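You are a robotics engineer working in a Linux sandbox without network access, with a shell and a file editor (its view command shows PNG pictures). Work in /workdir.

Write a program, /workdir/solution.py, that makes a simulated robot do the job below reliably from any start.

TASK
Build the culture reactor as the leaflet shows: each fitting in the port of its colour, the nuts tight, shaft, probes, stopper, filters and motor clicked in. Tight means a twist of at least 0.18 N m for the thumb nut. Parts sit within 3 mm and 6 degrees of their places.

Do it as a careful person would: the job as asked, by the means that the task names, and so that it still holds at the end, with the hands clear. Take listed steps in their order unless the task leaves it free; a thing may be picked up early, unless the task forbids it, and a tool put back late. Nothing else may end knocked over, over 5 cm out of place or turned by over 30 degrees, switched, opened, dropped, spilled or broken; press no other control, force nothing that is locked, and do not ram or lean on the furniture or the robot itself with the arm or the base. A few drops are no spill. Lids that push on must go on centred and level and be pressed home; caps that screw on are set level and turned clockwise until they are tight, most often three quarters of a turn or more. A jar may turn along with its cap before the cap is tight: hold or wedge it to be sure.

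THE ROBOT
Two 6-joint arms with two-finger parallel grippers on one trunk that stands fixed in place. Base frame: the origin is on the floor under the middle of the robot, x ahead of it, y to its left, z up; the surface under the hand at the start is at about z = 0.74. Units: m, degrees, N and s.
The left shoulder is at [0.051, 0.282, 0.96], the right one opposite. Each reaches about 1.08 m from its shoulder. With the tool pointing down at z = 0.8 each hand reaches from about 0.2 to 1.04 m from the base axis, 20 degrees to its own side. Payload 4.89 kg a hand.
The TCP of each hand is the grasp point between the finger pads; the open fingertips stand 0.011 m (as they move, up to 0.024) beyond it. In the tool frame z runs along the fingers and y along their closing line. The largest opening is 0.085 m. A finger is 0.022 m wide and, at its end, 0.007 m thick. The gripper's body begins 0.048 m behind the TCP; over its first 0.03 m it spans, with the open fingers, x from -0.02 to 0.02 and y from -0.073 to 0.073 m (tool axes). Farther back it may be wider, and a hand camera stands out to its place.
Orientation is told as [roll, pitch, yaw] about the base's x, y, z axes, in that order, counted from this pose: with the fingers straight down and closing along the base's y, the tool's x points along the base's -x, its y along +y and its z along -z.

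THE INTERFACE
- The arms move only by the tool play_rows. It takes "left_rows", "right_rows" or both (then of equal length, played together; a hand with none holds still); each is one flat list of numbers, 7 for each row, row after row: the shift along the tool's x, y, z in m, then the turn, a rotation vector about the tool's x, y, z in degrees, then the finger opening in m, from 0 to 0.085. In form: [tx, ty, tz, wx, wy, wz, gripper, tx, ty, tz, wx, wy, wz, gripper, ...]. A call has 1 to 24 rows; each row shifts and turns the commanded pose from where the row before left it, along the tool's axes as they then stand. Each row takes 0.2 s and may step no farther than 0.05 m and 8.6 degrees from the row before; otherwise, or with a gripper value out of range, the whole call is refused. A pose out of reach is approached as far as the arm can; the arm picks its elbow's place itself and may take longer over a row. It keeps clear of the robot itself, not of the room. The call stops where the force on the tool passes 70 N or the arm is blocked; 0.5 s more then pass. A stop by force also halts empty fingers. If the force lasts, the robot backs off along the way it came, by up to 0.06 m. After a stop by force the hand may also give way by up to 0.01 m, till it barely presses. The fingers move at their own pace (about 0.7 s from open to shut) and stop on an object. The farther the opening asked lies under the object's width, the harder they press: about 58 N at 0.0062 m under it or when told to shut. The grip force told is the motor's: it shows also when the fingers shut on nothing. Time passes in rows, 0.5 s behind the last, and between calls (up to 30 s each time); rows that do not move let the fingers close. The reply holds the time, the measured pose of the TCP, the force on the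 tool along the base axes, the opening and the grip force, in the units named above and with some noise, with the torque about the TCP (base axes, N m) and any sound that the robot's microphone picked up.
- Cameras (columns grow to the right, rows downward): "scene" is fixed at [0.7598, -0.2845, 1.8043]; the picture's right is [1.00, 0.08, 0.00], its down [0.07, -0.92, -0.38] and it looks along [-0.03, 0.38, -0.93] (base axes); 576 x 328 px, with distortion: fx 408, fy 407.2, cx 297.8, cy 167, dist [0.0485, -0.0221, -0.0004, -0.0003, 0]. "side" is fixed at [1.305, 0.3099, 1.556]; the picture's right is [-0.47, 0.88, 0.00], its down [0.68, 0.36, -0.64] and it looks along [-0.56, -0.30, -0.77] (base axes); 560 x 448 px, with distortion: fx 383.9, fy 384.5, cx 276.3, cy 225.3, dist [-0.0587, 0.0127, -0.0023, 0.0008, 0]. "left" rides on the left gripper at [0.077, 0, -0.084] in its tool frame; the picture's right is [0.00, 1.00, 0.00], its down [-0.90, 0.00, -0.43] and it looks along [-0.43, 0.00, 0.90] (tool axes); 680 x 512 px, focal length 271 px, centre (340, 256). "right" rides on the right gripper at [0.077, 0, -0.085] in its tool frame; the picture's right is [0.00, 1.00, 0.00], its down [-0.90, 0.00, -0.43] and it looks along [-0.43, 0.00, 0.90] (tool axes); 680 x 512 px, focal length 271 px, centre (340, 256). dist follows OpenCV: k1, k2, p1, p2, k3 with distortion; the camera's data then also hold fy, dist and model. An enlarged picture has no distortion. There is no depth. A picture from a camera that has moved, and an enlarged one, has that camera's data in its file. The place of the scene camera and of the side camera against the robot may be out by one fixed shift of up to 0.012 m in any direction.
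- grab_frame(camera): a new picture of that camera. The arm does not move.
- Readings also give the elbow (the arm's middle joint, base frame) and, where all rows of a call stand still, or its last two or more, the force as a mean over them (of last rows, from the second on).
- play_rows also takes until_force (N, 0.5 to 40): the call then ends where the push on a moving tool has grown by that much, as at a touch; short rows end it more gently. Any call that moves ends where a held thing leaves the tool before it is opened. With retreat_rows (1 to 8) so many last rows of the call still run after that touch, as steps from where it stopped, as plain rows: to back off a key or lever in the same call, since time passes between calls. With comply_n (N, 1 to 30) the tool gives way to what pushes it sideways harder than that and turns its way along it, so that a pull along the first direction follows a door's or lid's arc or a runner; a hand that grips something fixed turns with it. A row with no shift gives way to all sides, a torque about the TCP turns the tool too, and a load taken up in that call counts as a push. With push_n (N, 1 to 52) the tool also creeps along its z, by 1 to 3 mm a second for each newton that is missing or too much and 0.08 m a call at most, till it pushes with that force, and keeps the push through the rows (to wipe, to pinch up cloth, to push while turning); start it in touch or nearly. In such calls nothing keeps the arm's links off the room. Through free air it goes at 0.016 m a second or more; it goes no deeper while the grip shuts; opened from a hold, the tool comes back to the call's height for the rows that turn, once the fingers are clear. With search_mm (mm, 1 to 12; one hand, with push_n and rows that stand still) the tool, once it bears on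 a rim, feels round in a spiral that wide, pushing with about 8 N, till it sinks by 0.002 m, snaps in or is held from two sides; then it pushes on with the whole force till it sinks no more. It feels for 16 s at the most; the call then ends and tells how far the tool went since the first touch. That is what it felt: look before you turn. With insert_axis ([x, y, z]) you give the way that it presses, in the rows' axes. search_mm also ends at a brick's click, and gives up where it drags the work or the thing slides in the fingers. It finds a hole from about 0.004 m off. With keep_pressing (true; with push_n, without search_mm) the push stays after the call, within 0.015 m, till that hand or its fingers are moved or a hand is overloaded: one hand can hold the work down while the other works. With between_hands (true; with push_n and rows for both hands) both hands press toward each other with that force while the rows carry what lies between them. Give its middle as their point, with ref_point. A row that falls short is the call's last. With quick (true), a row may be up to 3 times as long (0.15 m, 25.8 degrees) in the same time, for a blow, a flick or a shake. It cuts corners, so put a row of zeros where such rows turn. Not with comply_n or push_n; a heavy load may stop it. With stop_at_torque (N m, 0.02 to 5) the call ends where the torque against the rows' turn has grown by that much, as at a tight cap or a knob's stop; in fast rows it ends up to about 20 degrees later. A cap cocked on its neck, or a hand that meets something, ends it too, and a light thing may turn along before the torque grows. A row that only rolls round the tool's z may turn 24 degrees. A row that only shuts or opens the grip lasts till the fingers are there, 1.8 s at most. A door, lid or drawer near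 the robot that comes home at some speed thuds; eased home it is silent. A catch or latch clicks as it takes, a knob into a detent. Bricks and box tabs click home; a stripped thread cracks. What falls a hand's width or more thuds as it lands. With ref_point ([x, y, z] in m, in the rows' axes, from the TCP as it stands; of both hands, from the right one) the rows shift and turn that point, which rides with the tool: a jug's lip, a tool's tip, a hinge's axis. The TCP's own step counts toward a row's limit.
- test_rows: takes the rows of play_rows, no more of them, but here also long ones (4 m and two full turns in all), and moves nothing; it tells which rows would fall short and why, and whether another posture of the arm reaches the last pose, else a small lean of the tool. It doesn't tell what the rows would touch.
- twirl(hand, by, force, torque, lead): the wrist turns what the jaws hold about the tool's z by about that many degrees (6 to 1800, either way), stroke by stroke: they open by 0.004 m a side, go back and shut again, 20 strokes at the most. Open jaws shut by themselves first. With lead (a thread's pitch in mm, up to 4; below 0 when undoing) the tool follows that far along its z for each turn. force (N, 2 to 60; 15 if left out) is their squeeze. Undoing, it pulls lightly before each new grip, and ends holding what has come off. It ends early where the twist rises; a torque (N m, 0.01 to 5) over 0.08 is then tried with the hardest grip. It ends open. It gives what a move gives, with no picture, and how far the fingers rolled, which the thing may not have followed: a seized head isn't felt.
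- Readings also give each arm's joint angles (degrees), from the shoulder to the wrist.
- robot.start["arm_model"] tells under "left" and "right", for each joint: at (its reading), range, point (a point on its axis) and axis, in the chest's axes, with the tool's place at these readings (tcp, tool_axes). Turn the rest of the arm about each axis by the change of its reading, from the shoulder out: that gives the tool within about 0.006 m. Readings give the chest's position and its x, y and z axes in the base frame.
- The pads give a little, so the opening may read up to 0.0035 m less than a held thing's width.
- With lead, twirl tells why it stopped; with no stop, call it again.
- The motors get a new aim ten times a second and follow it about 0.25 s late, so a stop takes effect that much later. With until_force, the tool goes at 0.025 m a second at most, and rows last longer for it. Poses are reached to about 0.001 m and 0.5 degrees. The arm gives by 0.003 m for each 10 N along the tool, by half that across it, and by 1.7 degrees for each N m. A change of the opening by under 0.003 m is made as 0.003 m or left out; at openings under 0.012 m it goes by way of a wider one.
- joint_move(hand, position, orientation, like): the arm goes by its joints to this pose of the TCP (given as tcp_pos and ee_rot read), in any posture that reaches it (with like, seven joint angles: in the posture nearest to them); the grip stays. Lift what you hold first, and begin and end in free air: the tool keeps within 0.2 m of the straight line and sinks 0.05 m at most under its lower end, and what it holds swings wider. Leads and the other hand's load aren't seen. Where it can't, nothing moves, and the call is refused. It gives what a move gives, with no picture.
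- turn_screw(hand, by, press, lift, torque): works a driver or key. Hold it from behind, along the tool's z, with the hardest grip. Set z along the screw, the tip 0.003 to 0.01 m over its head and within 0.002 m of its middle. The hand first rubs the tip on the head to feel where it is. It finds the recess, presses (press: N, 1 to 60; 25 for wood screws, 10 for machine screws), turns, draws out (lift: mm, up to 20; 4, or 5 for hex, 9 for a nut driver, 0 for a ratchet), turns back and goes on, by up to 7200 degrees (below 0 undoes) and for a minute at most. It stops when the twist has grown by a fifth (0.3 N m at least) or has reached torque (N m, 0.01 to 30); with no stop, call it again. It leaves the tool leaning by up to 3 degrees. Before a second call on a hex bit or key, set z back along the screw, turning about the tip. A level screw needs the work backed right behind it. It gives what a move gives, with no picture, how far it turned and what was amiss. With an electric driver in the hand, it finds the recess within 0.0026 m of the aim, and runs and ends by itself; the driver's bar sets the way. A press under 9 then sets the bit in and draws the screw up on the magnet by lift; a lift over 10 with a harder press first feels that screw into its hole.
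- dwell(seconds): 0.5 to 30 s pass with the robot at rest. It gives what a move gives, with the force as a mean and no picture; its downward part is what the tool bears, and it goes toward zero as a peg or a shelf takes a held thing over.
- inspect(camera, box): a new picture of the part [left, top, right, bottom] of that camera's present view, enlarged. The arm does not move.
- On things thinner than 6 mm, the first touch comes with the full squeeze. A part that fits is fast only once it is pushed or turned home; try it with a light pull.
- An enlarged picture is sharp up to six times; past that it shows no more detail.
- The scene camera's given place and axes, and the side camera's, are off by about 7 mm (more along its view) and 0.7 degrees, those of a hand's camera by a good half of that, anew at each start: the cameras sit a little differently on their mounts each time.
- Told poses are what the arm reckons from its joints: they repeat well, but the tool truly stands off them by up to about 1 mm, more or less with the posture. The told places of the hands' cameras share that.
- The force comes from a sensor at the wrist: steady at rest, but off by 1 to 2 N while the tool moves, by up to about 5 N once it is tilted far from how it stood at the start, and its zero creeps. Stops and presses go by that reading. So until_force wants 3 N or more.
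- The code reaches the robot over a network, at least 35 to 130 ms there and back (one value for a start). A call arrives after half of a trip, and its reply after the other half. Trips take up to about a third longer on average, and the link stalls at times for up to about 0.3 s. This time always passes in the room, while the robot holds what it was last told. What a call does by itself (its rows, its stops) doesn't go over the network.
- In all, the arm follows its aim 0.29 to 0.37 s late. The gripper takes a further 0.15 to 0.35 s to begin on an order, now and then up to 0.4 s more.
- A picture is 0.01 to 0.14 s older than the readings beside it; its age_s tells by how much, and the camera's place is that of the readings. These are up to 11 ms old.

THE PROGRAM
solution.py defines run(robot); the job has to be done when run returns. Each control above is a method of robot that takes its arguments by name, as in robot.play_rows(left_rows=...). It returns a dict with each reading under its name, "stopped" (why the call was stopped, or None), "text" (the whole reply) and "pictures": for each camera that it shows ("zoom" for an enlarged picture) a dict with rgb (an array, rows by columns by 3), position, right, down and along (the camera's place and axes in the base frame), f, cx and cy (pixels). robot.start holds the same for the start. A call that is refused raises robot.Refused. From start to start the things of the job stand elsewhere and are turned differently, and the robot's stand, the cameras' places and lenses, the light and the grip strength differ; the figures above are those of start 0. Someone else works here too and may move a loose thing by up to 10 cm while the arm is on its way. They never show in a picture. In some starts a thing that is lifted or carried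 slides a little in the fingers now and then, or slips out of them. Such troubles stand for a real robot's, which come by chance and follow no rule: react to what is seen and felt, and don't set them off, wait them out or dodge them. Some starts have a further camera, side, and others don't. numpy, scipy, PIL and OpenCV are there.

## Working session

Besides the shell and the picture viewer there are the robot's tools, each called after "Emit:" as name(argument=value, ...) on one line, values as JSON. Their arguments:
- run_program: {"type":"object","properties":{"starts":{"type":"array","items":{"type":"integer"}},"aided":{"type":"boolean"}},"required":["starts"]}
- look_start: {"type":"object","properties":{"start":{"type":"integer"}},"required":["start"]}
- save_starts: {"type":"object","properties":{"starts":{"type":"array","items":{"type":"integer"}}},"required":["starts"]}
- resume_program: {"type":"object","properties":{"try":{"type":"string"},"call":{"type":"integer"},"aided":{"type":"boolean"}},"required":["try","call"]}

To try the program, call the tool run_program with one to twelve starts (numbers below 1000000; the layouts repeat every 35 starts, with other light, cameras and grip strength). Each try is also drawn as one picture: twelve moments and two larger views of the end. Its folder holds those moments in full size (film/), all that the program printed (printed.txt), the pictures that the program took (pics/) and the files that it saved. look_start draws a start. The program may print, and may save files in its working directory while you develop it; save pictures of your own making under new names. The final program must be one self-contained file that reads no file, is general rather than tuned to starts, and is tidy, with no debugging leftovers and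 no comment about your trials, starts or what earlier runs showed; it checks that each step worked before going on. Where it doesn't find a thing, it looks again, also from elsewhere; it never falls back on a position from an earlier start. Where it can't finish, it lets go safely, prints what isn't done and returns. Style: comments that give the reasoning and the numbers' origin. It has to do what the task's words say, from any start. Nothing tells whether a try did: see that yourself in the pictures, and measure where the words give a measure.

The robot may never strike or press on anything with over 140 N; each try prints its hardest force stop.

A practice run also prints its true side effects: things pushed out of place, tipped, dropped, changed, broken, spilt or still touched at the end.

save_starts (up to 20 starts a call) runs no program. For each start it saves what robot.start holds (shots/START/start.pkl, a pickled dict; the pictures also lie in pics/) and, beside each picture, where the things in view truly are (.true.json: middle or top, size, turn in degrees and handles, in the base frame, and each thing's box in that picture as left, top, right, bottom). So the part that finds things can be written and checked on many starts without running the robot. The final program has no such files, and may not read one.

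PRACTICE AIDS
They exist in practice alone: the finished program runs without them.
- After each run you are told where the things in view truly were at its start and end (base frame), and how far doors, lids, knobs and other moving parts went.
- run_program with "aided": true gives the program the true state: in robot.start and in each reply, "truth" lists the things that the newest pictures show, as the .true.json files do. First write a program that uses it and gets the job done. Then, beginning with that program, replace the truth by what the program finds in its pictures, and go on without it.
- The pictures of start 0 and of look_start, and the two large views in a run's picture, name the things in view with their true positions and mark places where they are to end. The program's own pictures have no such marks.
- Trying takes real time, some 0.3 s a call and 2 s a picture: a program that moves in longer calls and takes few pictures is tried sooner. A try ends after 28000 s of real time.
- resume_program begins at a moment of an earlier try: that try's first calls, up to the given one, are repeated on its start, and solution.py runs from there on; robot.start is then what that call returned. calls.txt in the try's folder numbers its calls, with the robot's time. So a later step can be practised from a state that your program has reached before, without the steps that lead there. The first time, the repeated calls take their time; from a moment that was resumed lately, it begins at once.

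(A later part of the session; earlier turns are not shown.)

```bash
cd /workdir/dev; cat p7_job.py
```

```text
from p6_hand import *


# ---------------------------------------------------------------- the whole job

# Points of the bench that the left hand looks at, with its yaw and lean; the right hand's are mirrored.
SURVEY = ((0.62, 0.38, 0, -8), (0.86, 0.45, 75, 0), (0.98, 0.36, 0, 14), (0.92, 0.10, -30, 14), (0.68, 0.08, -90, -8),
          (0.42, 0.08, -150, -8), (0.40, 0.30, -150, -8))
NEAR = 0.805  # from this distance to the base's middle, the arm works all three studs with the fingers down
ATTEMPTS, SEARCHES = 8, 9  # how many tries and how many surveys of the bench one step may take
CLICKS = ('stirrer shaft', 'blanking stopper', 'temperature probe', 'oxygen probe', 'acidity probe', 'filter', 'motor')
FITTINGS = {'blanking stopper': ('black', 14), 'temperature probe': ('yellow', 60), 'oxygen probe': ('blue', 70),
            'acidity probe': ('red', 70), 'vent condenser': ('orange', 40), 'air pipe': ('green', 75)}  # port, stem

# The leaflet's steps: the part, what it goes on, and its Seat. The lower rings are let go early,
# where the palm is still clear of the shaft's top, and slide down the rest.
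STEPS = [('stirrer shaft', 'base', (0, 0, BEARING_FLOOR), 18, 0),
         ('steel impeller', 'stirrer shaft', (0, 0, 18), 103, 26),
         ('spacer sleeve', 'stirrer shaft', (0, 0, 37), 84, 14),
         ('plastic impeller', 'stirrer shaft', (0, 0, 57), 64, 0),
         ('head plate', 'base', (0, 0, VESSEL_TOP), 38, 0),
         *[('thumb nut', 'base', (*round_about(STUD_CIRCLE, a), VESSEL_TOP + PLATE_TOP), 16, 6) for a in STUD_ANGLES],
         ('drive coupling', 'stirrer shaft', (0, 0, 107), 14, 0),
         *[(name, 'head plate', (*round_about(PORT_CIRCLE, PORTS[port]), COLLAR_TOP - stem), stem, 0)
           for name, (port, stem) in FITTINGS.items()],
         ('filter', 'vent condenser', (0, 0, 77), 9, 0),
         ('filter', 'air pipe', (0, 0, 112), 9, 0),
         ('motor', 'head plate', (0, 0, 13), 29, 0)]


class Job:
    def __init__(self, robot):
        self.robot, self.world = robot, World()
        self.hands = [Hand(robot, side, self.world) for side in ('left', 'right')]
        self.base, self.builder = self.world.one('base'), None
        self.ready = False  # whether the base is within reach and measured
        self.surveys, self.fitted = 0, []

    def use(self, hand):
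        """Only one hand is over the bench at a time."""
        for other in self.hands:
            if other is not hand:
                other.park()
        return hand

    def on_bench(self):
        """The small parts that lie about."""
        return [t for t in self.world.things if t.kind and not t.carrier and t.name not in BIG
                and not any(hand.held is t for hand in self.hands)]

    # ---- finding things

    def survey(self):
        """Pictures of the whole bench from 0.48 m above it, each time from somewhat different places."""
        views, aside = [], 0.06 * heading(135 * self.surveys) * (self.surveys > 0)
        self.surveys += 1
        for hand in sorted(self.hands, key=lambda hand: hand is (self.builder or self.hands[0])):
            for x, y, yaw, lean in SURVEY:
                point = aside + (x, y * hand.sign, TABLE)
                T = viewpoint(point, yaw * hand.sign, lean, 8, 0.48 / math.cos(math.radians(lean + 8)))
                if hand.linkage.reaches(T):
                    self.use(hand).go(T, grip=OPEN)
                    hand.move(still=1)
                    views.append(hand.picture([140, 0, 540, 301]))  # the part that is clear of the fingers
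        return views

    def nearest_hand(self, point):
        """The building hand, whose camera is known best, unless the point is far from it."""
        return self.use(min(self.hands, key=lambda hand: flat_distance(point, hand.linkage.foot) - 0.1 * (hand is self.builder)))

    def find_lost(self):
        world = self.world
        for again in range(3):
            if not any(thing.lost for thing in world.things):
                break
            self.ready &= not self.base.lost
            for thing in self.on_bench():  # as a last resort: one part may have been taken for another
                thing.lost |= again == 2
            views = self.survey()
            find_big_things(views, world)
            if self.builder:  # the reactor hides much from afar
                for yaw in (0, 90, 180, 270):
                    with contextlib.suppress(Trouble):
                        views.append(self.use(self.builder).peer(self.base, self.base.middle, 0.17, 0.38, yaw, 25))
            found = find_small_parts(views, world, self.on_bench())
            log('survey', [(t.name[:5], mm(t.middle[:2])) for t in world.things[1:] if t.name in BIG], 'LOST' * any(t.lost for t in world.things), [t.name for t in world.things if t.lost], views)  # dev
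            for thing in found if self.builder else ():  # what has fallen may lie in any way
                with contextlib.suppress(Trouble):
                    self.nearest_hand(thing.middle).examine(thing)
            places = Plan(views).clutter([t for t in world.things[1:] if not t.lost], world.shelves())
            log('clutter', mm(places[:8]))  # dev
            for _ in range(4):
                lost = [thing for thing in world.things if thing.lost and thing.name not in BIG]
                if lost and places:
                    with contextlib.suppress(Trouble):
                        self.nearest_hand(places[0]).scrutinise(lost, places[0])
                    places = [place for place in places if np.linalg.norm((place - places[0]) * (1, 1, 0.3)) > 0.02]

    def take_stock(self):
        for hand in self.hands:
            hand.rise(CRUISE + 0.01 - hand.aim[2, 3])
        self.find_lost()
        rack = self.world.one('rack')
        self.builder = min(self.hands, key=lambda hand: max(flat_distance(self.base.middle, hand.linkage.foot),
                                                            flat_distance(rack.middle, hand.linkage.foot) - 0.06))

    def measure_base(self, yaws):
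        """Measures the base; from several sides, also how the camera sits on its mount."""
        hand, (seen, others) = self.use(self.builder), self.world.whole(self.base)
        top = apply(seen.T, (0, 0, VESSEL_TOP * MM))
        outward = bearing(top - hand.linkage.foot)
        views = [hand.peer(self.base, top, 0.1, distance, outward + yaw, slant)
                 for yaw, (distance, slant) in zip(yaws, itertools.cycle([(0.19, 25), (0.28, 10)]))]
        seen.T = best_poses(seen, spins(seen.T, range(-12, 13, 2)), views, others, shift_grid(0.015, 1.5 * MM), 1.5 * MM)[0]
        if agreement(seen, views, others, tolerance=1.5 * MM)[0][0] < PRESENT:
            hand.miss(self.base, 'the base is not where it was')
        arms = [hand] if len(views) > 2 else []
        refine({seen: freedom(3 * MM, yaw=2)}, views, others, (2 * MM, *FINE, 0.3 * MM), arms)
        log('base', mm(seen.T[:3, 3]), '%.2f' % bearing(seen.T[:, 0]), dm(self.base.T, seen.T), 'agree %.2f %.2f' % (agreement(seen, views, others)[0][0], agreement(seen, views, others, tolerance=1.5 * MM)[0][0]), dm(np.eye(4), hand.camera_fix), *[(seen, v) for v in views])  # dev
        hand.calibrated |= bool(arms)
        self.world.move(self.base, seen.T)

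    # ---- making room

    def space(self, points, ignore):
        """How far each place on the bench is from the nearest thing or from the edge."""
        skins = np.concatenate([thing.skin[::3, :2] for thing in self.world.apart_from(*ignore)])
        return np.minimum(KDTree(skins).query(points[:, :2])[0], self.world.inside_bench(points) - 0.005)

    def free_spots(self, thing, ignore=()):
        """Places on the bench within reach of the building arm, those that are roomy and near the part first."""
        grid = np.mgrid[0.3:1:0.015, -0.5:0.6:0.015].reshape(2, -1).T
        grid = grid[[0.4 < flat_distance(point, self.builder.linkage.foot) < 0.89 for point in grid]]
        room = self.space(grid, [thing, *ignore]) - thing.shape.ball[1]
        merit = np.minimum(room, 0.08) - 0.1 * np.linalg.norm(grid - thing.middle[:2], axis=1)
        spots = []
        for k in np.argsort(-merit):
            if room[k] > 0.006 and all(flat_distance(grid[k], spot) > 0.05 for spot in spots):
                spots.append(grid[k])
        return spots[:16]

    def rack_seat(self, thing):
        return Seat(self.world.one('rack'), rack_place(thing.name), RACK_TOP - RACK_FLOOR)

    def placings(self, hand, thing, grasp, spot, tilts, new=lambda T: True):
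        """The seats on the spot in which the hand can set the part down with that grasp, its axis at one of the tilts."""
        kind, opening = thing.kind, thing.kind.width + RELEASE
        if spot is None:
            if hand.puts(thing, grasp, self.rack_seat(thing)) is not None:
                yield self.rack_seat(thing)
            return
        for tilt in tilts:
            for spin in np.array([90, 270][:2 if tilt else 1]) - bearing(grasp[:3, 1]):  # keeps the closing line level
                rest = kind.rest(tilt, spin)
                frames = np.array([standing(*spot, yaw=yaw) @ rest for yaw in ALL_ROUND])
                for frame in hand.stances(frames[list(map(new, frames))], grasp, opening, HOVER, thing):
                    yield Seat(None, frame)
                    if not tilt and not kind.keyed:
                        break

    def laying(self, hand, thing, grasp):
        """A seat on the bench in which the part is upright if it can stand, and else flat, or as nearly so as the
        grasp allows; it topples the rest of the way."""
        best, spots = 0 if thing.kind.stands else thing.kind.rests[0], self.free_spots(thing)[:8]
        tilts = sorted([best, *range(10, 180, 10)], key=lambda tilt: abs(tilt - best))
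        tilts = [tilt for tilt in tilts if abs(tilt - angle(grasp[:3, 2], -UP)) < 63]
        return next((seat for tilt in tilts for spot in spots for seat in self.placings(hand, thing, grasp, spot, [tilt])), None)

    def relocation(self, thing, suits, spots):
        """A hand, a grasp and a seat that suits, on one of the spots; the spot None is the part's hole in the rack."""
        def way(T):
            return tuple(np.round(3 * T[:3, 1 if thing.kind.keyed else 2]))
        takes, kind = {}, thing.kind
        tilts = [0] * bool(kind.stands) + kind.rests[:1] * (not kind.period)
        for hand in self.hands:  # with the fingers as nearly straight down as may be, a few for each lean
            every = sorted(hand.takes(thing), key=lambda grasp: round((thing.T @ grasp)[2, 2], 2))
            leans = itertools.groupby(every, lambda grasp: round(grasp[2, 2], 2))
            takes[hand] = [grasp for _, same in leans for grasp in itertools.islice(same, 2 if thing.kind.keyed else 3)]
        for spot in spots:
            tried = set()
            for hand in sorted(self.hands, key=lambda hand: hand is not self.builder):
                for grasp in takes[hand]:
                    for seat in self.placings(hand, thing, grasp, spot, tilts, lambda T: way(T) not in tried):
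                        if way(seat.T) not in tried and suits(seat.T):
                            return hand, grasp, seat
                        tried.add(way(seat.T))
        return None

    def relocate(self, thing, suits, spots=None):
        """Sets the part down in a pose that suits, if there is a way to."""
        spots = spots or [None] * (thing.name in RACK and not thing.carrier) + self.free_spots(thing)
        return self.transfer(thing, lambda: self.relocation(thing, suits, spots))

    def transfer(self, thing, plan):
        """Moves the part as the plan says, if that gives a hand, a grasp and a seat."""
        view = None
        for _ in range(3):  # the plan is made again once the hand that is to take the part has measured it
            found = plan()
            if not found:
                return False
            hand, grasp, seat = found
            if view and view.arm is hand:
                break
            view = self.use(hand).examine(thing)
        log('relocate', thing.name, hand.side, mm(seat.T[:2, 3]), 'lean %.0f' % angle(-grasp[:3, 2], UP), 'tilt %.0f to %.0f' % (thing.tilt, angle(seat.T[:3, 2], UP)))  # dev
        hand.pick(thing, grasp, view)
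        hand.release(seat, hand.place(seat))
        return True

    def rough_move(self, thing):
        """A hand, a grasp and a seat that get the part into the open and no less upright, pinched wherever it can be."""
        usual, best = KINDS[thing.name], (np.inf, None, None)
        hands = sorted(self.hands, key=lambda hand: flat_distance(thing.middle, hand.linkage.foot))
        for hand, thing.kind in itertools.product(hands, [usual, *usual.pinches]):
            # For a part that stands, the grasp most nearly along its axis; for one that lies, most nearly across it.
            takes = sorted(hand.takes(thing), key=lambda grasp: grasp[2, 2] if usual.stands else abs(grasp[2, 2]))
            for grasp in takes[:3]:
                seat = self.laying(hand, thing, grasp)
                amiss = abs(angle(seat.T[:3, 2], UP) - 90 * (not usual.stands)) if seat else np.inf
                best = min(best, (amiss, thing.kind, (hand, grasp, seat)), key=lambda option: option[0])
            if best[0] < 15:
                break
        thing.kind = best[1] or usual
        return best[2]

    def shift_roughly(self, thing):
        try:
            if not self.transfer(thing, lambda: self.rough_move(thing)):
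                return False
        finally:
            if not any(hand.held for hand in self.hands):
                thing.kind = KINDS[thing.name]
        self.nearest_hand(thing.middle).examine(thing)
        return True

    def dig_out(self, thing):
        """Takes away a part that stands close to the end of this one that is less hemmed in."""
        movable = [t for t in self.on_bench() + self.world.laden(self.world.one('rack'))[1:] if t is not thing]
        ends = apply(thing.T, np.array([[0.1], [0.9]]) * thing.kind.length * UP)
        end = min(ends, key=lambda end: sum(math.exp(-flat_distance(t.middle, end) / 0.03) for t in self.world.apart_from(thing)))
        near = sorted(movable, key=lambda t: flat_distance(t.middle, end))
        return any(self.shift_roughly(t) for t in near if flat_distance(t.middle, end) < 0.06)

    def put_down(self, hand, anyhow=False):
        """Puts the held part back in its hole in the rack or, failing that, on a free spot."""
        thing, grasp = hand.held, inverse(hand.hold)
        seats = self.placings(hand, thing, grasp, None, []) if thing.name in RACK and not anyhow else iter(())
        seat = next(seats, None) or self.laying(hand, thing, grasp)
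        if seat is None:
            raise Trouble(f'there is nowhere to put the {thing.name} down')
        log('put down', thing.name, mm(seat.T[:3, 3]))  # dev
        self.use(hand).release(seat, hand.place(seat))

    def clear_away(self, thing, points):
        """Moves the part to where it is well away from all the points, if there is a way to."""
        tree = KDTree(points[:, :2])
        return self.relocate(thing, lambda T: tree.query(thing.moved(T).skin[:, :2])[0].min() > 0.04)

    def make_room(self, thing, suits):
        """Clears the spot with the fewest small parts on it, of those to which the part could then be moved."""
        small = [t for t in self.on_bench() if t is not thing]
        everything, radius = self.world.things, thing.shape.ball[1]

        def blockers(spot):
            return [t for t in small if flat_distance(t.middle, spot) < radius + t.shape.ball[1] + 0.01]
        for spot in sorted(self.free_spots(thing, small), key=lambda spot: len(blockers(spot))):
            self.world.things = self.world.apart_from(*blockers(spot))
            found = self.relocation(thing, suits, [spot])
            self.world.things = everything
            if found and all(self.clear_away(t, shift_grid(radius, 0.01) + (*spot, 0)) for t in blockers(spot)):
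                return self.relocate(thing, suits, [spot])
        return False

    def could(self, thing, seat, steepest):
        """A test of whether the building hand could take the part to the seat from a given pose."""
        def test(T):
            before, thing.T = thing.T, T
            grasp = self.builder.plan(thing, seat, steepest)
            thing.T = before
            return grasp is not None
        return test

    def base_near(self):
        """Whether the base is near enough, or has to do since the plate covers the wall by which it is slid."""
        covered = self.world.one('head plate').carrier is not None
        return covered or flat_distance(self.base.middle, self.builder.linkage.foot) < NEAR + 0.012

    def base_slide(self, stuck):
        """The shortest slide that brings the base within reach past the stuck parts, and the parts in its way."""
        base, foot, options = self.base, self.builder.linkage.foot, []
        if self.base_near():
            return np.zeros(3), []
        things = [t for t in self.world.apart_from(base) if not t.carrier]
        skins = [apply(inverse(base.T), t.skin[::3])[:, :2] for t in things]
        for shift in shift_grid(0.22, 0.01):
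            if NEAR - 0.04 < flat_distance(base.middle + shift, foot) < NEAR:
                way = np.linspace(0.2, 1, 5)[:, None, None] * (shift @ base.T[:3, :3])[:2]
                blockers = [t for t, skin in zip(things, skins) if within(skin - way, base.shape.box[:, :2], 0.012).any()]
                if all(t.kind and t not in stuck for t in blockers):
                    options.append((np.linalg.norm(shift) + 0.05 * len(blockers), shift, blockers))
        if not options:
            raise Trouble('there is no room to bring the base within reach')
        return min(options, key=lambda option: option[0])[1:]

    def cut_off(self, shift):
        """The loose parts that no hand could take once the base is slid so and the reactor has its full height."""
        self.world.things.append(Thing('reactor', base_shape().drum(20, 210, 55), shifted(self.base.T, shift)))
        parts = [t for t in self.on_bench() if all(next(hand.takes(t), None) is None for hand in self.hands)]
        self.world.things.pop()
        return parts

    def set_up_base(self):
        """Brings the base within reach and measures it. First go the parts that lie in its way, and those that
        would end up out of reach behind it."""
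        stuck = []
        for _ in range(12):
            shift, blockers = self.base_slide(stuck)
            way = np.concatenate([self.base.skin + k * shift for k in (0.5, 1)])
            if shift.any(): log('draw', mm(shift), [t.name for t in blockers])  # dev
            if blockers:
                if not self.clear_away(blockers[0], way) and not self.loosen(blockers[0]):
                    stuck.append(blockers[0])
                continue
            for thing in self.cut_off(shift):
                log('draw', 'cut off', thing.name)  # dev
                self.clear_away(thing, way)
            if shift.any():
                self.measure_base([0])
                self.builder.drag(self.base, shift)
            self.measure_base([0, 80, 150, -150, -80])
            self.ready = self.base_near()  # a slide may end early
            if self.ready:
                return
        raise Trouble('the base cannot be brought within reach')

    def draw_plate_near(self, plate):
        """Pulls the plate, which no hand can lift from where it lies, as far toward an arm as its way is clear."""
        hand = min(self.hands, key=lambda hand: flat_distance(plate.middle, hand.linkage.foot))
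        far = flat_distance(plate.middle, hand.linkage.foot)
        self.use(hand).examine(plate)
        for shift in sorted(shift_grid(0.1, 0.02), key=lambda shift: flat_distance(plate.middle + shift, hand.linkage.foot)):
            if flat_distance(plate.middle + shift, hand.linkage.foot) > far - 0.02:
                return
            way = raised(line(plate.T, shifted(plate.T, shift)), 0.01)
            if self.world.room(plate.shape, way, [plate]).min() > 0.01 and hand.pull(plate, shift):
                log('pulled', mm(shift))  # dev
                raise Trouble('the head plate had to be pulled nearer')

    def push_clear(self, thing):
        """Pushes a part that lies awkwardly toward where there is more room and an arm is nearer."""
        shifts = np.array([length * heading(way) for way in range(0, 360, 15) for length in (0.03, 0.06, 0.09, 0.13, 0.17)])
        ends = thing.middle + shifts
        far = np.min([np.linalg.norm((ends - hand.linkage.foot)[:, :2], axis=1) for hand in self.hands], 0)
        merit = np.minimum(self.space(ends, [thing]), 0.08) - 0.15 * np.linalg.norm(shifts, axis=1) - np.maximum(far - 0.87, 0) / 2
        hindered = min(self.world.room(thing.shape, raised(thing.T[None], 3 * MM), [thing])[0], 0) - 2 * MM
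        for k in np.argsort(-merit)[:60]:
            way = raised(line(thing.T, shifted(thing.T, shifts[k])), 3 * MM)
            if self.world.inside_bench(ends[k]) > 0.05 and self.world.room(thing.shape, way, [thing]).min() > hindered:
                for hand in self.hands:
                    if self.use(hand).shove(thing, shifts[k]):
                        hand.examine(thing)
                        return True
        return False

    def loosen(self, thing, lift=True):
        """Changes how an awkward part lies, or what lies round it. Tells whether anything could be done."""
        on_top = thing.foot[2] > TABLE + 0.03  # from there, a push would only drop it once more
        remedies = [self.dig_out, self.push_clear] if on_top else [self.push_clear, self.dig_out]
        remedies = [self.shift_roughly] * lift + remedies * (not thing.kind.keyed and not thing.carrier)
        return any(free(thing) for free in remedies)

    # ---- building

    def fetch(self, thing, seat):
        """Gets the part into the building hand, in a grasp that serves for the seat."""
        hand = self.builder
        direct = self.could(thing, seat, thing.kind.lean)
        for remedy in range(9):
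            if direct(thing.T):
                view = self.use(hand).examine(thing)
                grasp = hand.plan(thing, seat, thing.kind.lean)
                if grasp is not None:
                    log('pick', thing.name, 'lean %.0f' % angle(-grasp[:3, 2], UP), mm(grasp[:3, 3]))  # dev
                    return hand.pick(thing, grasp, view)
            if self.relocate(thing, direct) or self.make_room(thing, direct):
                continue
            if thing.kind.keyed:
                self.draw_plate_near(thing)
            # Failing that, it is first laid so that it can be stood up from there.
            stand = self.rack_seat(thing) if thing.name in RACK else Seat(None, standing(*self.free_spots(thing)[0]))
            standable = self.could(thing, stand, 60)
            if thing.tilt >= 25 and not thing.kind.period and not standable(thing.T) and self.relocate(thing, standable):
                continue
            if not self.loosen(thing, lift=remedy % 4 < 3):
                break
        for hand in self.hands:
            hand.shunned.clear()
        thing.lost = not thing.carrier  # it may lie otherwise than thought
        raise Trouble(f'there is no way to bring the {thing.name} to its place')

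    def fit_in(self, thing, seat):
        """Takes the step up from wherever it stands: the part loose, in the hand, or in its seat."""
        hand = self.builder
        if thing.carrier is seat.host:
            thing.T = seat.T
        else:
            if hand.held is not thing:
                self.fetch(thing, seat)
            spin = self.use(hand).place(seat)
            if thing.name in CLICKS and not hand.clicked() and angle(hand.aim[:3, 2], -UP) < 8:
                hand.push(28)  # with much more it would slide in the fingers
                log('  push', hand.force, hand.heard)  # dev
            hand.release(seat, spin)
        if thing.name in CLICKS and not hand.clicked():
            self.use(hand).press(thing)
        if thing.name == 'thumb nut':
            self.use(hand).tighten(thing)
        self.use(hand).confirm(thing, seat)
        # What has twice borne more than any push fit takes, and sits right, is home even if no click was heard.
        if thing.name in CLICKS and not hand.clicked() and hand.pressed.count(thing) < 2:
            raise Trouble(f'the {thing.name} did not click')
        self.fitted.append(thing)

    def choose(self, name):
        """The part of that name to go on with: one already under way, else the nearest."""
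        parts = [t for t in self.world.named(name) if t not in self.fitted and not t.lost]
        if not parts:
            raise Trouble(f'the {name} cannot be found')
        return min(parts, key=lambda t: (t is not self.builder.held, t not in self.world.laden(self.base),
                                         flat_distance(t.middle, self.builder.linkage.foot)))

    def step(self, name, host, at, depth, short):
        seat, surveys = Seat(self.world.one(host), pose(np.array(at) * MM), depth, short), self.surveys
        self.builder.heard = ''
        for attempt in range(ATTEMPTS):
            if self.surveys >= surveys + SEARCHES:
                break
            try:
                for thing in self.world.named(name):  # what slipped right over its seat may have dropped in
                    if thing.lost and flat_distance(thing.T[:3, 3], seat.mouth) < 0.015 and not thing.kind.keyed:
                        thing.T, thing.carrier = seat.T, seat.host
                self.find_lost()
                for hand in self.hands:  # a part in the hand gets one more try as it is held
                    if hand.held and (hand is not self.builder or hand.held.name != name or hand.misses > 1):
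                        self.put_down(hand, anyhow=hand.misses > 2)
                if not self.ready or attempt == 3:
                    self.set_up_base()
                return self.fit_in(self.choose(name), seat)
            except Exception as trouble:  # whatever it was, a new look and another attempt beat stopping half way
                print(f'{name}, attempt {attempt + 1}: {trouble}')
                log('TROUBLE', trouble, *[__import__('traceback').format_exc()[-600:]] * (not isinstance(trouble, Trouble)))  # dev
        raise Trouble(f'the {name} could not be fitted')

    def stand_back(self):
        """Leaves the hands empty and clear of the bench."""
        for hand in self.hands:
            for _ in range(3):
                with contextlib.suppress(Trouble):
                    if hand.held:
                        self.put_down(hand)
                    hand.park()

    def stages(self):  # dev
        return [self.take_stock, *[functools.partial(self.step, *step) for step in STEPS]]  # dev


def run(robot):
    job = Job(robot)
    try:
        job.take_stock()
        for step in STEPS:
            job.step(*step)
        print('The reactor is built.')
    except Trouble as trouble:
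        print(f'Stopped: {trouble}. Not fitted:', ', '.join(step[0] for step in STEPS[len(job.fitted):]))
    job.stand_back()
```

```bash
cd /workdir/dev; cat p2_world.py
```

```text
from p1_kin import *


# ---------------------------------------------------------------- shapes
# One description of each thing serves to find it in pictures and to keep the hand off it. All sizes are in mm
# and were measured on the kit with the hand camera; the origin is the middle of the underside, z points up.

def within(points, box, border):
    inside = (points > box[0] - border) & (points < box[1] + border)
    return functools.reduce(np.logical_and, np.moveaxis(inside, -1, 0))


def bounds(points):
    return np.array([(column.min(), column.max()) for column in points.T]).T


class Shape:
    def __init__(self, margin=0):
        self.margin = margin * MM  # extra room that the hand leaves it
        self.drums = []    # x, y, bottom, top, radius, inner radius (above 0 for the glass, which hides nothing)
        self.blocks = []   # pose, half sizes
        self.rims = []     # circles that show as edges: x, y, z, radius
        self.bends = []    # blunt circles: x, y, z, radius, and the profile's steps before and after them
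        self.flanks = []   # turned faces, which show by their outline: x, y, z0, r0, z1, r1
        self.creases = []  # straight edges: both ends
        self.spots = []    # point, colour

    def turned(self, profile, at=(0, 0)):
        """Adds a turned body from its (height, radius) corners, bottom to top. Blunt corners hardly show,
        except against the background."""
        sides = np.diff(profile, axis=0)
        for k, (z, r) in enumerate(profile):
            if k in (0, len(sides)) or angle(sides[k - 1], sides[k]) > 55:
                self.rim(z, r, at)
            else:
                self.bends.append(np.r_[np.array([*at, z, r]) * MM, sides[k - 1], sides[k]])
        for (z0, r0), (z1, r1) in zip(profile, profile[1:]):
            if z1 > z0:
                self.flanks.append(np.array([*at, z0, r0, z1, r1]) * MM)
                self.drum(z0, z1, min(r0, r1), at)
        return self

    def rim(self, z, r, at=(0, 0)):
        self.rims.append(np.array([*at, z, r]) * MM)
        return self

    def drum(self, bottom, top, r, at=(0, 0), inner=0):
        self.drums.append(np.array([*at, bottom, top, r, inner]) * MM)
        return self

    def block(self, low, high, T=np.eye(4), edges=True):
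        low, high = np.array(low) * MM, np.array(high) * MM
        self.blocks.append((T @ pose((low + high) / 2), np.abs(high - low) / 2))
        if edges:
            for axis, a, b in itertools.product(range(3), (0, 1), (0, 1)):
                ends = [np.where(np.roll([e, a, b], axis), high, low) for e in (0, 1)]
                self.creases.append(apply(T, ends))
        return self

    def spot(self, colour, z, r=0, at=(0, 0), count=1):
        for a in np.arange(count) * 360 / count:
            self.spots.append(((np.array([*at, z]) + r * heading(a)) * MM, colour))
        return self

    def add(self, other, T):
        """Adds another shape that stands upright in the pose T."""
        def moved(x, y, z):
            return apply(T, (x, y, z))
        self.drums += [np.r_[moved(*d[:3]), d[3] + T[2, 3], d[4:]] for d in other.drums]
        self.rims += [np.r_[moved(*rim[:3]), rim[3]] for rim in other.rims]
        self.bends += [np.r_[moved(*bend[:3]), bend[3:]] for bend in other.bends]
        self.flanks += [np.r_[moved(*f[:3]), f[3], f[4] + T[2, 3], f[5]] for f in other.flanks]
        self.blocks += [(T @ B, half) for B, half in other.blocks]
        self.creases += [apply(T, ends) for ends in other.creases]
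        self.spots += [(apply(T, point), colour) for point, colour in other.spots]

    def pieces(self):
        """Points all over the surface of each drum and block, closer together on the thinner ones."""
        def spread(a, b, gap):
            return np.linspace(a, b, max(2, math.ceil((b - a) / gap) + 1))
        points = []
        for x, y, bottom, top, r, inner in self.drums:
            gap = np.clip(r / 2, 4 * MM, 14 * MM)
            rings = [(z, r) for z in spread(bottom, top, gap)] + [(z, inner or r / 2) for z in (bottom, top)]
            points.append(np.array([(x + s * math.cos(a), y + s * math.sin(a), z)
                                    for z, s in rings for a in spread(0, 2 * math.pi, gap / s)[1:]]))
        for T, half in self.blocks:
            gap = np.clip(half.min(), 4 * MM, 14 * MM)
            grid = np.stack(np.meshgrid(*[spread(-h, h, gap) for h in half]), -1).reshape(-1, 3)
            points.append(apply(T, grid[(np.abs(grid) > half - 1e-6).any(1)]))
        return points

    def skin(self):
        return np.concatenate(self.pieces)

    def box(self):
        return bounds(self.skin)

    def ball(self):
        """Middle and radius of a ball round the shape."""
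        return self.box.mean(0), np.linalg.norm(self.skin - self.box.mean(0), axis=1).max()

    def distance(self, points, cap):
        """Distance from the surface, up to `cap`; below 0 inside."""
        distance, near = np.full(len(points), cap), within(points, self.box, cap)
        if not near.any():
            return distance
        points = points[near]
        excess = [np.abs(apply(inverse(T), points)) - half for T, half in self.blocks]
        for x, y, bottom, top, r, inner in self.drums:
            out = np.hypot(points[:, 0] - x, points[:, 1] - y)
            across = np.maximum(out - r, inner - out) if inner else out - r
            excess.append(np.stack([across, np.maximum(bottom - points[:, 2], points[:, 2] - top)], 1))
        each = [np.linalg.norm(np.maximum(e, 0), axis=1) + np.minimum(e.max(1), 0) for e in excess]
        distance[near] = np.minimum(np.min(each, 0), cap)
        return distance

    def hides(self, points, eye, slack):
        """Which points lie behind the shape, shrunk by `slack`, as seen from the eye."""
        def slab(start, ray, low, high):
            ray = np.where(np.abs(ray) < 1e-9, 1e-9, ray)
            a, b = (low - start) / ray, (high - start) / ray
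            return np.minimum(a, b), np.maximum(a, b)
        ray, hidden = eye - points, np.zeros(len(points), bool)
        for T, half in self.blocks:
            enter, leave = slab(apply(inverse(T), points), ray @ T[:3, :3], slack - half, half - slack)
            enter, leave = enter.max(1), leave.min(1)
            hidden |= (np.maximum(enter, 0) < leave) & (leave < 1)  # a block round the eye is the camera's housing
        drums = np.array([d for d in self.drums if not d[5]])
        if len(drums):
            x, y, bottom, top, r, _ = drums.T
            dx, dy, flat = points[:, :1] - x, points[:, 1:2] - y, (ray[:, :2] ** 2).sum(1, keepdims=True) + 1e-12
            nearest = -(dx * ray[:, :1] + dy * ray[:, 1:2]) / flat
            half = np.sqrt(np.maximum(nearest ** 2 - (dx * dx + dy * dy - (r - slack) ** 2) / flat, 0))
            enter, leave = slab(points[:, 2:], ray[:, 2:], bottom + slack, top - slack)
            enter, leave = np.maximum(enter, nearest - half), np.minimum(leave, nearest + half)
            hidden |= (np.maximum(enter, 0) < np.minimum(leave, 1)).any(1)
        return hidden

    def outline(self, eye, gap):
        """Points, `gap` apart, on all lines that may show as edges from the eye, and the lines' directions."""
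        def middles(length):
            n = max(1, round(length / gap))
            return (np.arange(n)[:, None] + 0.5) / n
        points, ways, lines = [], [], list(self.creases)
        for x, y, z, r, *steps in self.rims + self.bends:
            a = 2 * math.pi * middles(max(2 * math.pi * r, 8 * gap))
            if steps:  # only where just one of the two faces is turned away
                out = (eye[0] - x) * np.cos(a) + (eye[1] - y) * np.sin(a) - r
                a = a[(out * steps[::2] - (eye[2] - z) * np.array(steps[1::2])).prod(1) < 0]
            points.append(np.hstack([x + r * np.cos(a), y + r * np.sin(a), z + 0 * a]))
            ways.append(np.hstack([-np.sin(a), np.cos(a), 0 * a]))
        for x, y, z0, r0, z1, r1 in self.flanks:
            toward = eye - (x, y, z0)
            grazing = (r0 + (r1 - r0) / (z1 - z0) * toward[2]) / max(math.hypot(*toward[:2]), 1e-6)
            if abs(grazing) < 0.95:
                for sign in (1, -1):
                    out = heading(bearing(toward) + sign * math.degrees(math.acos(grazing)))
                    lines.append([(x, y, z0) + r0 * out, (x, y, z1) + r1 * out])
        for k, (a, b) in enumerate(lines):  # flanks show against the background, so they get twice the points
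            points.append(a + (b - a) * middles(np.linalg.norm(b - a) * (1 if k < len(self.creases) else 2)))
            ways.append(np.tile(unit(b - a), (len(points[-1]), 1)))
        return np.concatenate(points), np.concatenate(ways)


STUD_CIRCLE, STUD_ANGLES = 74, (90, 215, 325)  # uneven, so that the head plate fits one way only
PORT_CIRCLE = 36
PORTS = {'red': 0, 'blue': 60, 'yellow': 120, 'green': 180, 'orange': 240, 'black': 300}
BEARING_FLOOR, BEARING_TOP, VESSEL_TOP, STUD_TOP = 27, 45, 110, 132
VESSEL_OUTSIDE, VESSEL_INSIDE = 56, 48.8
PLATE_TOP, COLLAR_TOP, BOSS_TOP = 6, 13, 24


def round_about(radius, degrees):
    return radius * heading(degrees)[:2]


def base_shape():
    shape = Shape().block((-85, -90, 0), (85, 90, 20)).drum(20, 32, 62, inner=VESSEL_INSIDE)
    shape.drum(20, VESSEL_TOP, VESSEL_OUTSIDE, inner=VESSEL_INSIDE)
    shape.rim(VESSEL_TOP, VESSEL_OUTSIDE).rim(VESSEL_TOP, VESSEL_INSIDE).spot('gasket', VESSEL_TOP, 52.4, count=16)
    shape.drum(20, BEARING_TOP, 11).rim(BEARING_TOP, 11)
    for a in STUD_ANGLES:
        stud = [(20, 6), (VESSEL_TOP, 6), (VESSEL_TOP, 3), (STUD_TOP - 1, 3), (STUD_TOP, 2)]
        shape.turned(stud, round_about(STUD_CIRCLE, a))
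    return shape


def plate_shape():
    shape = Shape().drum(0, PLATE_TOP, 62).turned([(PLATE_TOP, 16), (BOSS_TOP - 1.5, 16), (BOSS_TOP, 14.5)])
    shape.rim(BOSS_TOP - 1.5, 16).rim(BOSS_TOP, 5.3)
    for a in STUD_ANGLES:
        shape.rim(PLATE_TOP, 3.45, round_about(STUD_CIRCLE, a))
        for out, r in ((35, 39), (58, 24), (STUD_CIRCLE, 14)):
            shape.drum(0, PLATE_TOP, r, round_about(out, a))
    for colour, a in PORTS.items():
        at = round_about(PORT_CIRCLE, a)
        shape.turned([(PLATE_TOP, 10), (COLLAR_TOP, 10)], at).rim(COLLAR_TOP, 7.5, at)
        shape.spot(colour, COLLAR_TOP, 8.5, at, 4)
    return shape


def impeller_shape(blades, pitch):
    shape = Shape().turned([(0, 9), (19, 9)]).rim(19, 5.5).drum(0, 10, 20, inner=9)
    for a in np.arange(blades) * 360 / blades:
        shape.block((8, -0.8, -4.9), (20, 0.8, 4.9), pose((0, 0, 5.2 * MM), turn(UP, a) @ turn((1, 0, 0), pitch)))
    return shape


def probe_shape(stem, colour):
    head = [(0, 6), (0, 9), (32, 9), (34, 7), (34, 4.5), (40, 4.5)]
    shape = Shape().turned([(0, 4), (2, 6), *[(stem + z, r) for z, r in head]])
    return shape.rim(stem + 1.8, 9).rim(stem + 6, 9).spot(colour, stem + 34, 7, count=4)


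def leaflet_shape():
    """An A3 sheet on a stand, leaning back by 30 degrees; the origin is the middle of its lower edge."""
    shape = Shape(margin=15).block((-210, 0, 0), (210, 1, 300), pose(rotation=turn((1, 0, 0), -30)))
    return shape.block((-210, 150, 0), (210, 191, 250), edges=False)


@functools.lru_cache(maxsize=None)
def hand_shape(opening):
    """The gripper in the tool's frame, for an opening in whole mm; measured with the other hand's camera."""
    inner, tip = opening / 2, tip_length(opening * MM) / MM
    wide, shape = max(66, inner + 31), Shape().drum(-200, -100, 41)
    box = functools.partial(shape.block, edges=False)
    box((-20, -wide, -88), (20, wide, -62))        # knuckles
    box((-30, -41, -105), (30, 41, -56))           # housing
    box((-20, -25, -62), (20, 25, -48))            # palm
    box((-57, -17, -125), (-35, 17, -84))          # socket for the lead
    box((58, -16, -121), (100, 16, -79))           # camera
    box((35, -7, -131), (65, 7, -103))             # its stalk
    for side in (1, -1):
        box((-11, side * inner, tip - 37.5), (11, side * (inner + 7.5), tip))
        box((-18, side * (inner + 1), -62), (18, side * (inner + 16), tip - 39))
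        back = np.array([(0, inner + 13, tip - 6), (0, inner + 30, tip - 48), (0, wide, -62)]) * (1, side, 1)
        for a, b, half in zip(back, back[1:], (12, 15)):  # the finger's slanting back and the link behind it
            along = unit(a - b)
            axes = np.stack([(1, 0, 0), np.cross(along, (1, 0, 0)), along], 1)
            box((-half, 0, 0), (half, -12 * side, np.linalg.norm(a - b)), pose(b * MM, axes))
    return shape


class Kind:
    """A kind of part. It is `width` wide where the pads hold it, and the fingertips reach down to one of the
    heights `lows`, the first if there is room. The hand may lean by up to `lean` when it puts the part in.
    `period` is the turn about its axis after which it looks the same (0: any turn); `tilt` is that of its axis
    as the kit is laid out."""

    def __init__(self, shape, width, lows, lean=0, period=0, tilt=0, count=1):
        self.shape, self.lean, self.period, self.tilt, self.count = shape, lean, period, tilt, count
        self.width, self.lows, self.keyed = width * MM, np.array(lows) * MM, period == 360
        self.length = shape.skin[:, 2].max()
        self.stands = shape.rims[0][3] > 7 * MM  # whether its foot is wide enough to stand it on
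        self.touched = (self.lows[0] + 8 * MM) * UP  # about the middle of where the pads bear
        stretches = [d for d in shape.drums if abs(2 * d[4] - self.width) < 0.1 * MM and not d[:2].any()]
        self.core = np.concatenate([np.arange(*d[2:4], 1 * MM) for d in stretches])[:, None] * UP  # its axis there
        self.narrowest = 2 * (stretches[0][5] or stretches[0][4])  # the pads may close in between blades

    def pinches(self):
        """The part as so many other kinds, one for each place by which it can be lifted, those near its middle first."""
        places = [(2 * r, low) for x, y, bottom, top, r, _ in np.array(self.shape.drums) / MM if r > 4 and top - bottom > 8
                  and not (x or y) for low in np.arange(bottom - 6, top - 5, 8 if top - bottom < 30 else 14)]
        places.sort(key=lambda place: abs(place[1] + 11 - self.length / MM / 2))
        return [Kind(self.shape, width, [low], period=self.period) for width, low in places]

    def corners(self):
        return self.shape.outline(UP, 2 * MM)[0]

    def rest(self, tilt, spin):
        """Its pose at that tilt and turn about its axis, with its middle over the origin and its lowest point at 0."""
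        R = turn((0, 1, 0), tilt) @ turn(UP, spin)
        return pose((-R[0, 2] * self.length / 2, 0, -(self.corners @ R[2]).min()), R)

    def rests(self):
        """The tilts of its axis in which it stays on a level top: on each side of its profile's hull that it
        would have to be tipped off by 10 degrees or more."""
        drums = np.array(self.shape.drums)
        weights = (drums[:, 3] - drums[:, 2]) * drums[:, 4] ** 2
        centre = np.array([0, np.average(drums[:, 2:4].mean(1), weights=weights)])
        corners = np.array([(side * r, z) for _, _, *ends, r, _ in drums for z in ends for side in (1, -1)])
        hull, tilts = ConvexHull(corners), []
        for ends, (across, along, offset) in zip(hull.simplices, hull.equations):
            height = -(centre[1] * along + offset)
            spread = (corners[ends] - centre) @ (along, -across)
            if across > -1e-6 and min(spread.max(), -spread.min()) > height * math.tan(math.radians(10)):
                tilts.append(abs(math.degrees(math.atan2(across, -along))))
        return sorted(tilts, key=lambda tilt: abs(tilt - 90))


def ring_shape(radius, height, hole):
    return Shape().turned([(0, radius), (height, radius)]).rim(height, hole)


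def nut_shape():
    return Shape().turned([(0, 7.5), (7, 7.5), (7, 13), (18, 13)]).rim(0, 3.4).rim(18, 3.4)


def shaft_shape():
    return Shape().turned([(0, 3.6), (1.5, 5), (119.5, 5), (121, 3.6)])


def filter_shape():
    profile = [(0, 1.7), (2, 3), (9.6, 3), (10, 4), (12, 12.5), (21, 12.5), (23.6, 4), (24, 3), (31, 2.5)]
    return Shape().turned(profile).rim(15.5, 12.5).rim(17.5, 12.5)


def stopper_shape():
    return Shape().turned([(0, 4), (2, 6), (14, 6), (14, 9), (32.4, 9), (34, 7.4)]).rim(15.8, 9).rim(20, 9)


def condenser_shape():
    shape = Shape().turned([(0, 4), (2, 6), (40, 6), (40, 9), (56, 9), (56, 11), (73, 11), (73, 7.5), (86, 7.5)])
    return shape.rim(86, 4.5).spot('orange', 86, 6, count=4)


def air_pipe_shape():
    shape = Shape().turned([(0, 4), (2, 6), (75, 6), (75, 9), (91, 9), (91, 7.5), (121, 7.5)])
    return shape.rim(108, 7.5).rim(121, 4.5).spot('green', 121, 6, count=4)


def motor_shape():
    shape = Shape().turned([(0, 19.3), (78, 19.3), (80, 17.3), (80, 8), (83, 8)])
    return shape.rim(32, 19.3).rim(52.5, 19.3).rim(65, 19.3).rim(80, 17.3)


KINDS = {
    'stirrer shaft': Kind(shaft_shape(), 10, (94, 102), lean=60),
    'steel impeller': Kind(impeller_shape(6, 0), 18, (11.5,), period=60),
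    'spacer sleeve': Kind(ring_shape(8.5, 20, 7), 17, (4,)),
    'plastic impeller': Kind(impeller_shape(3, 40), 18, (11.5,), period=120),
    'head plate': Kind(plate_shape(), 32, (13.8,), lean=45, period=360),
    'thumb nut': Kind(nut_shape(), 26, (5,), count=3),
    'drive coupling': Kind(ring_shape(10, 18, 6.8), 20, (4.5,)),
    'blanking stopper': Kind(stopper_shape(), 18, (13, 16, 19), lean=60, tilt=90),
    'temperature probe': Kind(probe_shape(60, 'yellow'), 18, (74, 80), lean=60),
    'oxygen probe': Kind(probe_shape(70, 'blue'), 18, (84, 90), lean=60),
    'acidity probe': Kind(probe_shape(70, 'red'), 18, (84, 90), lean=60),
    'vent condenser': Kind(condenser_shape(), 22, (55, 61), lean=60),
    'air pipe': Kind(air_pipe_shape(), 15, (96, 104), lean=60),
    'filter': Kind(filter_shape(), 25, (6, 9, 12.5), lean=60, tilt=90, count=2),
    'motor': Kind(motor_shape(), 38.6, (36, 56), tilt=90),
}

# The rack's two rows of holes, 47 mm apart; the parts in them stand 4 mm above the bench.
RACK = {'stirrer shaft': (46, 23.5), 'air pipe': (0, 23.5), 'oxygen probe': (-46, 23.5),
        'temperature probe': (46, -23.5), 'acidity probe': (0, -23.5), 'vent condenser': (-46, -23.5)}
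RACK_FLOOR, RACK_TOP = 4, 39
HOLDER_TOP, HOLDER_HOLES = 18, ((-42, 6.5), (0, 3.5), (42, 3.5))
SHELVES = {'base': 20, 'head plate': PLATE_TOP, 'rack': RACK_TOP, 'holder': HOLDER_TOP}  # tops that a part can lie on


def rack_shape():
    shape = Shape().block((-68, -44, 0), (68, 44, RACK_TOP))
    for name, at in RACK.items():
        shape.rim(RACK_TOP, 5.5 if name == 'stirrer shaft' else 6.5, at)
    return shape


def holder_shape():
    shape = Shape().block((-62, -20, 0), (62, 20, HOLDER_TOP))
    for x, r in HOLDER_HOLES:
        shape.rim(HOLDER_TOP, r, (x, 0))
    return shape


# ---------------------------------------------------------------- what stands where

class Thing:
    def __init__(self, name, shape, T=np.eye(4), carrier=None, lost=False):
        self.name, self.shape, self.T, self.kind = name, shape, T, KINDS.get(name)
        self.carrier = carrier  # the thing that it sits in and moves with
        self.lost = lost  # whether it has to be looked for

    @property
    def middle(self):
        return apply(self.T, self.shape.ball[0])

    @property
    def tilt(self):
        return angle(self.T[:3, 2], UP)

    @property
    def skin(self):
        return apply(self.T, self.shape.skin)

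    @property
    def foot(self):
        """The point under its middle on the level that it lies on."""
        return np.r_[self.middle[:2], max(self.skin[:, 2].min(), TABLE)]

    @property
    def perched(self):
        """Whether it lies on top of something."""
        return self.tilt > 25 and self.foot[2] > TABLE + 4 * MM

    @property
    def shelf(self):
        """Points all over its broad top."""
        return self.skin[np.abs(self.shape.skin[:, 2] - SHELVES[self.name] * MM) < 0.1 * MM]

    def moved(self, T):
        return Thing(self.name, self.shape, T)


def rack_place(name):
    return pose(np.array([*RACK[name], RACK_FLOOR]) * MM)


class World:
    """All things begin as lost, on the floor under the robot where they are in nothing's way."""

    def __init__(self):
        beam = Shape(margin=20).block((-100, -550, 800), (160, 550, 1000), edges=False)  # carries the two arms
        rack = Thing('rack', rack_shape(), lost=True)
        furniture = {'base': base_shape(), 'leaflet': leaflet_shape(), 'holder': holder_shape()}
        self.things = [Thing('robot', beam), rack, *[Thing(name, shape, lost=True) for name, shape in furniture.items()]]
        for name, kind in KINDS.items():
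            self.things += [Thing(name, kind.shape, rack_place(name), rack) if name in RACK else
                            Thing(name, kind.shape, lost=True) for _ in range(kind.count)]
        self.bench = None  # corners of the bench's top

    def named(self, name):
        return [t for t in self.things if t.name == name]

    def one(self, name):
        return self.named(name)[0]

    def shelves(self):
        """The bench and the other level tops, each as points that span it."""
        border = np.linspace(self.bench, np.roll(self.bench, 1, 0), 25).reshape(-1, 2)
        return [np.c_[border, [TABLE] * len(border)], *[t.shelf for t in self.things if t.name in SHELVES and not t.lost]]

    def inside_bench(self, points):
        """How far each point is from the bench's edge; below 0 beyond it."""
        sides = ConvexHull(self.bench).equations
        return -(np.asarray(points)[..., :2] @ sides[:, :2].T + sides[:, 2]).max(-1)

    def laden(self, thing):
        """The thing and all that it carries."""
        return [thing, *[t for other in self.things if other.carrier is thing for t in self.laden(other)]]

    def whole(self, thing):
        """A copy of the thing in one piece with all that it carries, and the things that are not part of it."""
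        shape, parts = Shape(), self.laden(thing)
        for part in parts:
            shape.add(part.shape, inverse(thing.T) @ part.T)
        return Thing(thing.name, shape, thing.T), self.apart_from(*parts)

    def move(self, thing, T):
        change = T @ inverse(thing.T)
        for part in self.laden(thing):
            part.T = change @ part.T

    def apart_from(self, *things):
        return [t for t in self.things if t not in things]

    def near(self, points, reach, ignore):
        things = self.apart_from(*ignore)
        reaches = np.array([[t.shape.ball[1] + t.shape.margin + reach] for t in things])
        return list(itertools.compress(things, within(np.array([t.middle for t in things]), bounds(points), reaches)))

    def clearance(self, points, ignore, cap):
        """Distance of each point from the nearest thing, up to `cap`. The bench's height is known better than
        the things' places, so it is counted as 2 mm farther off."""
        flat = points.reshape(-1, 3)
        room = np.minimum(flat[:, 2] - TABLE + 2 * MM, cap)
        for thing in self.near(flat, cap, ignore):
            margin = thing.shape.margin
            room = np.minimum(room, thing.shape.distance(apply(inverse(thing.T), flat), cap + margin) - margin)
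        return room.reshape(points.shape[:-1])

    def room(self, shape, path, ignore, cap=0.02):
        """The least clearance of the shape in each of the poses."""
        skins = shape.skin @ path[:, :3, :3].transpose(0, 2, 1) + path[:, None, :3, 3]
        room = self.clearance(skins, ignore, cap).min(1)
        slim = [t.skin for t in self.near(skins.reshape(-1, 3), cap, ignore) if not t.shape.margin]
        if slim:  # a stud could pass between the shape's points, so the things' points are tried as well
            slim = np.concatenate(slim)
            for k, (T, skin) in enumerate(zip(path, skins)):
                points = slim[within(slim, bounds(skin), cap)]
                if len(points) and room[k] > 0:
                    room[k] = min(room[k], shape.distance(apply(inverse(T), points), cap).min())
        return room
```

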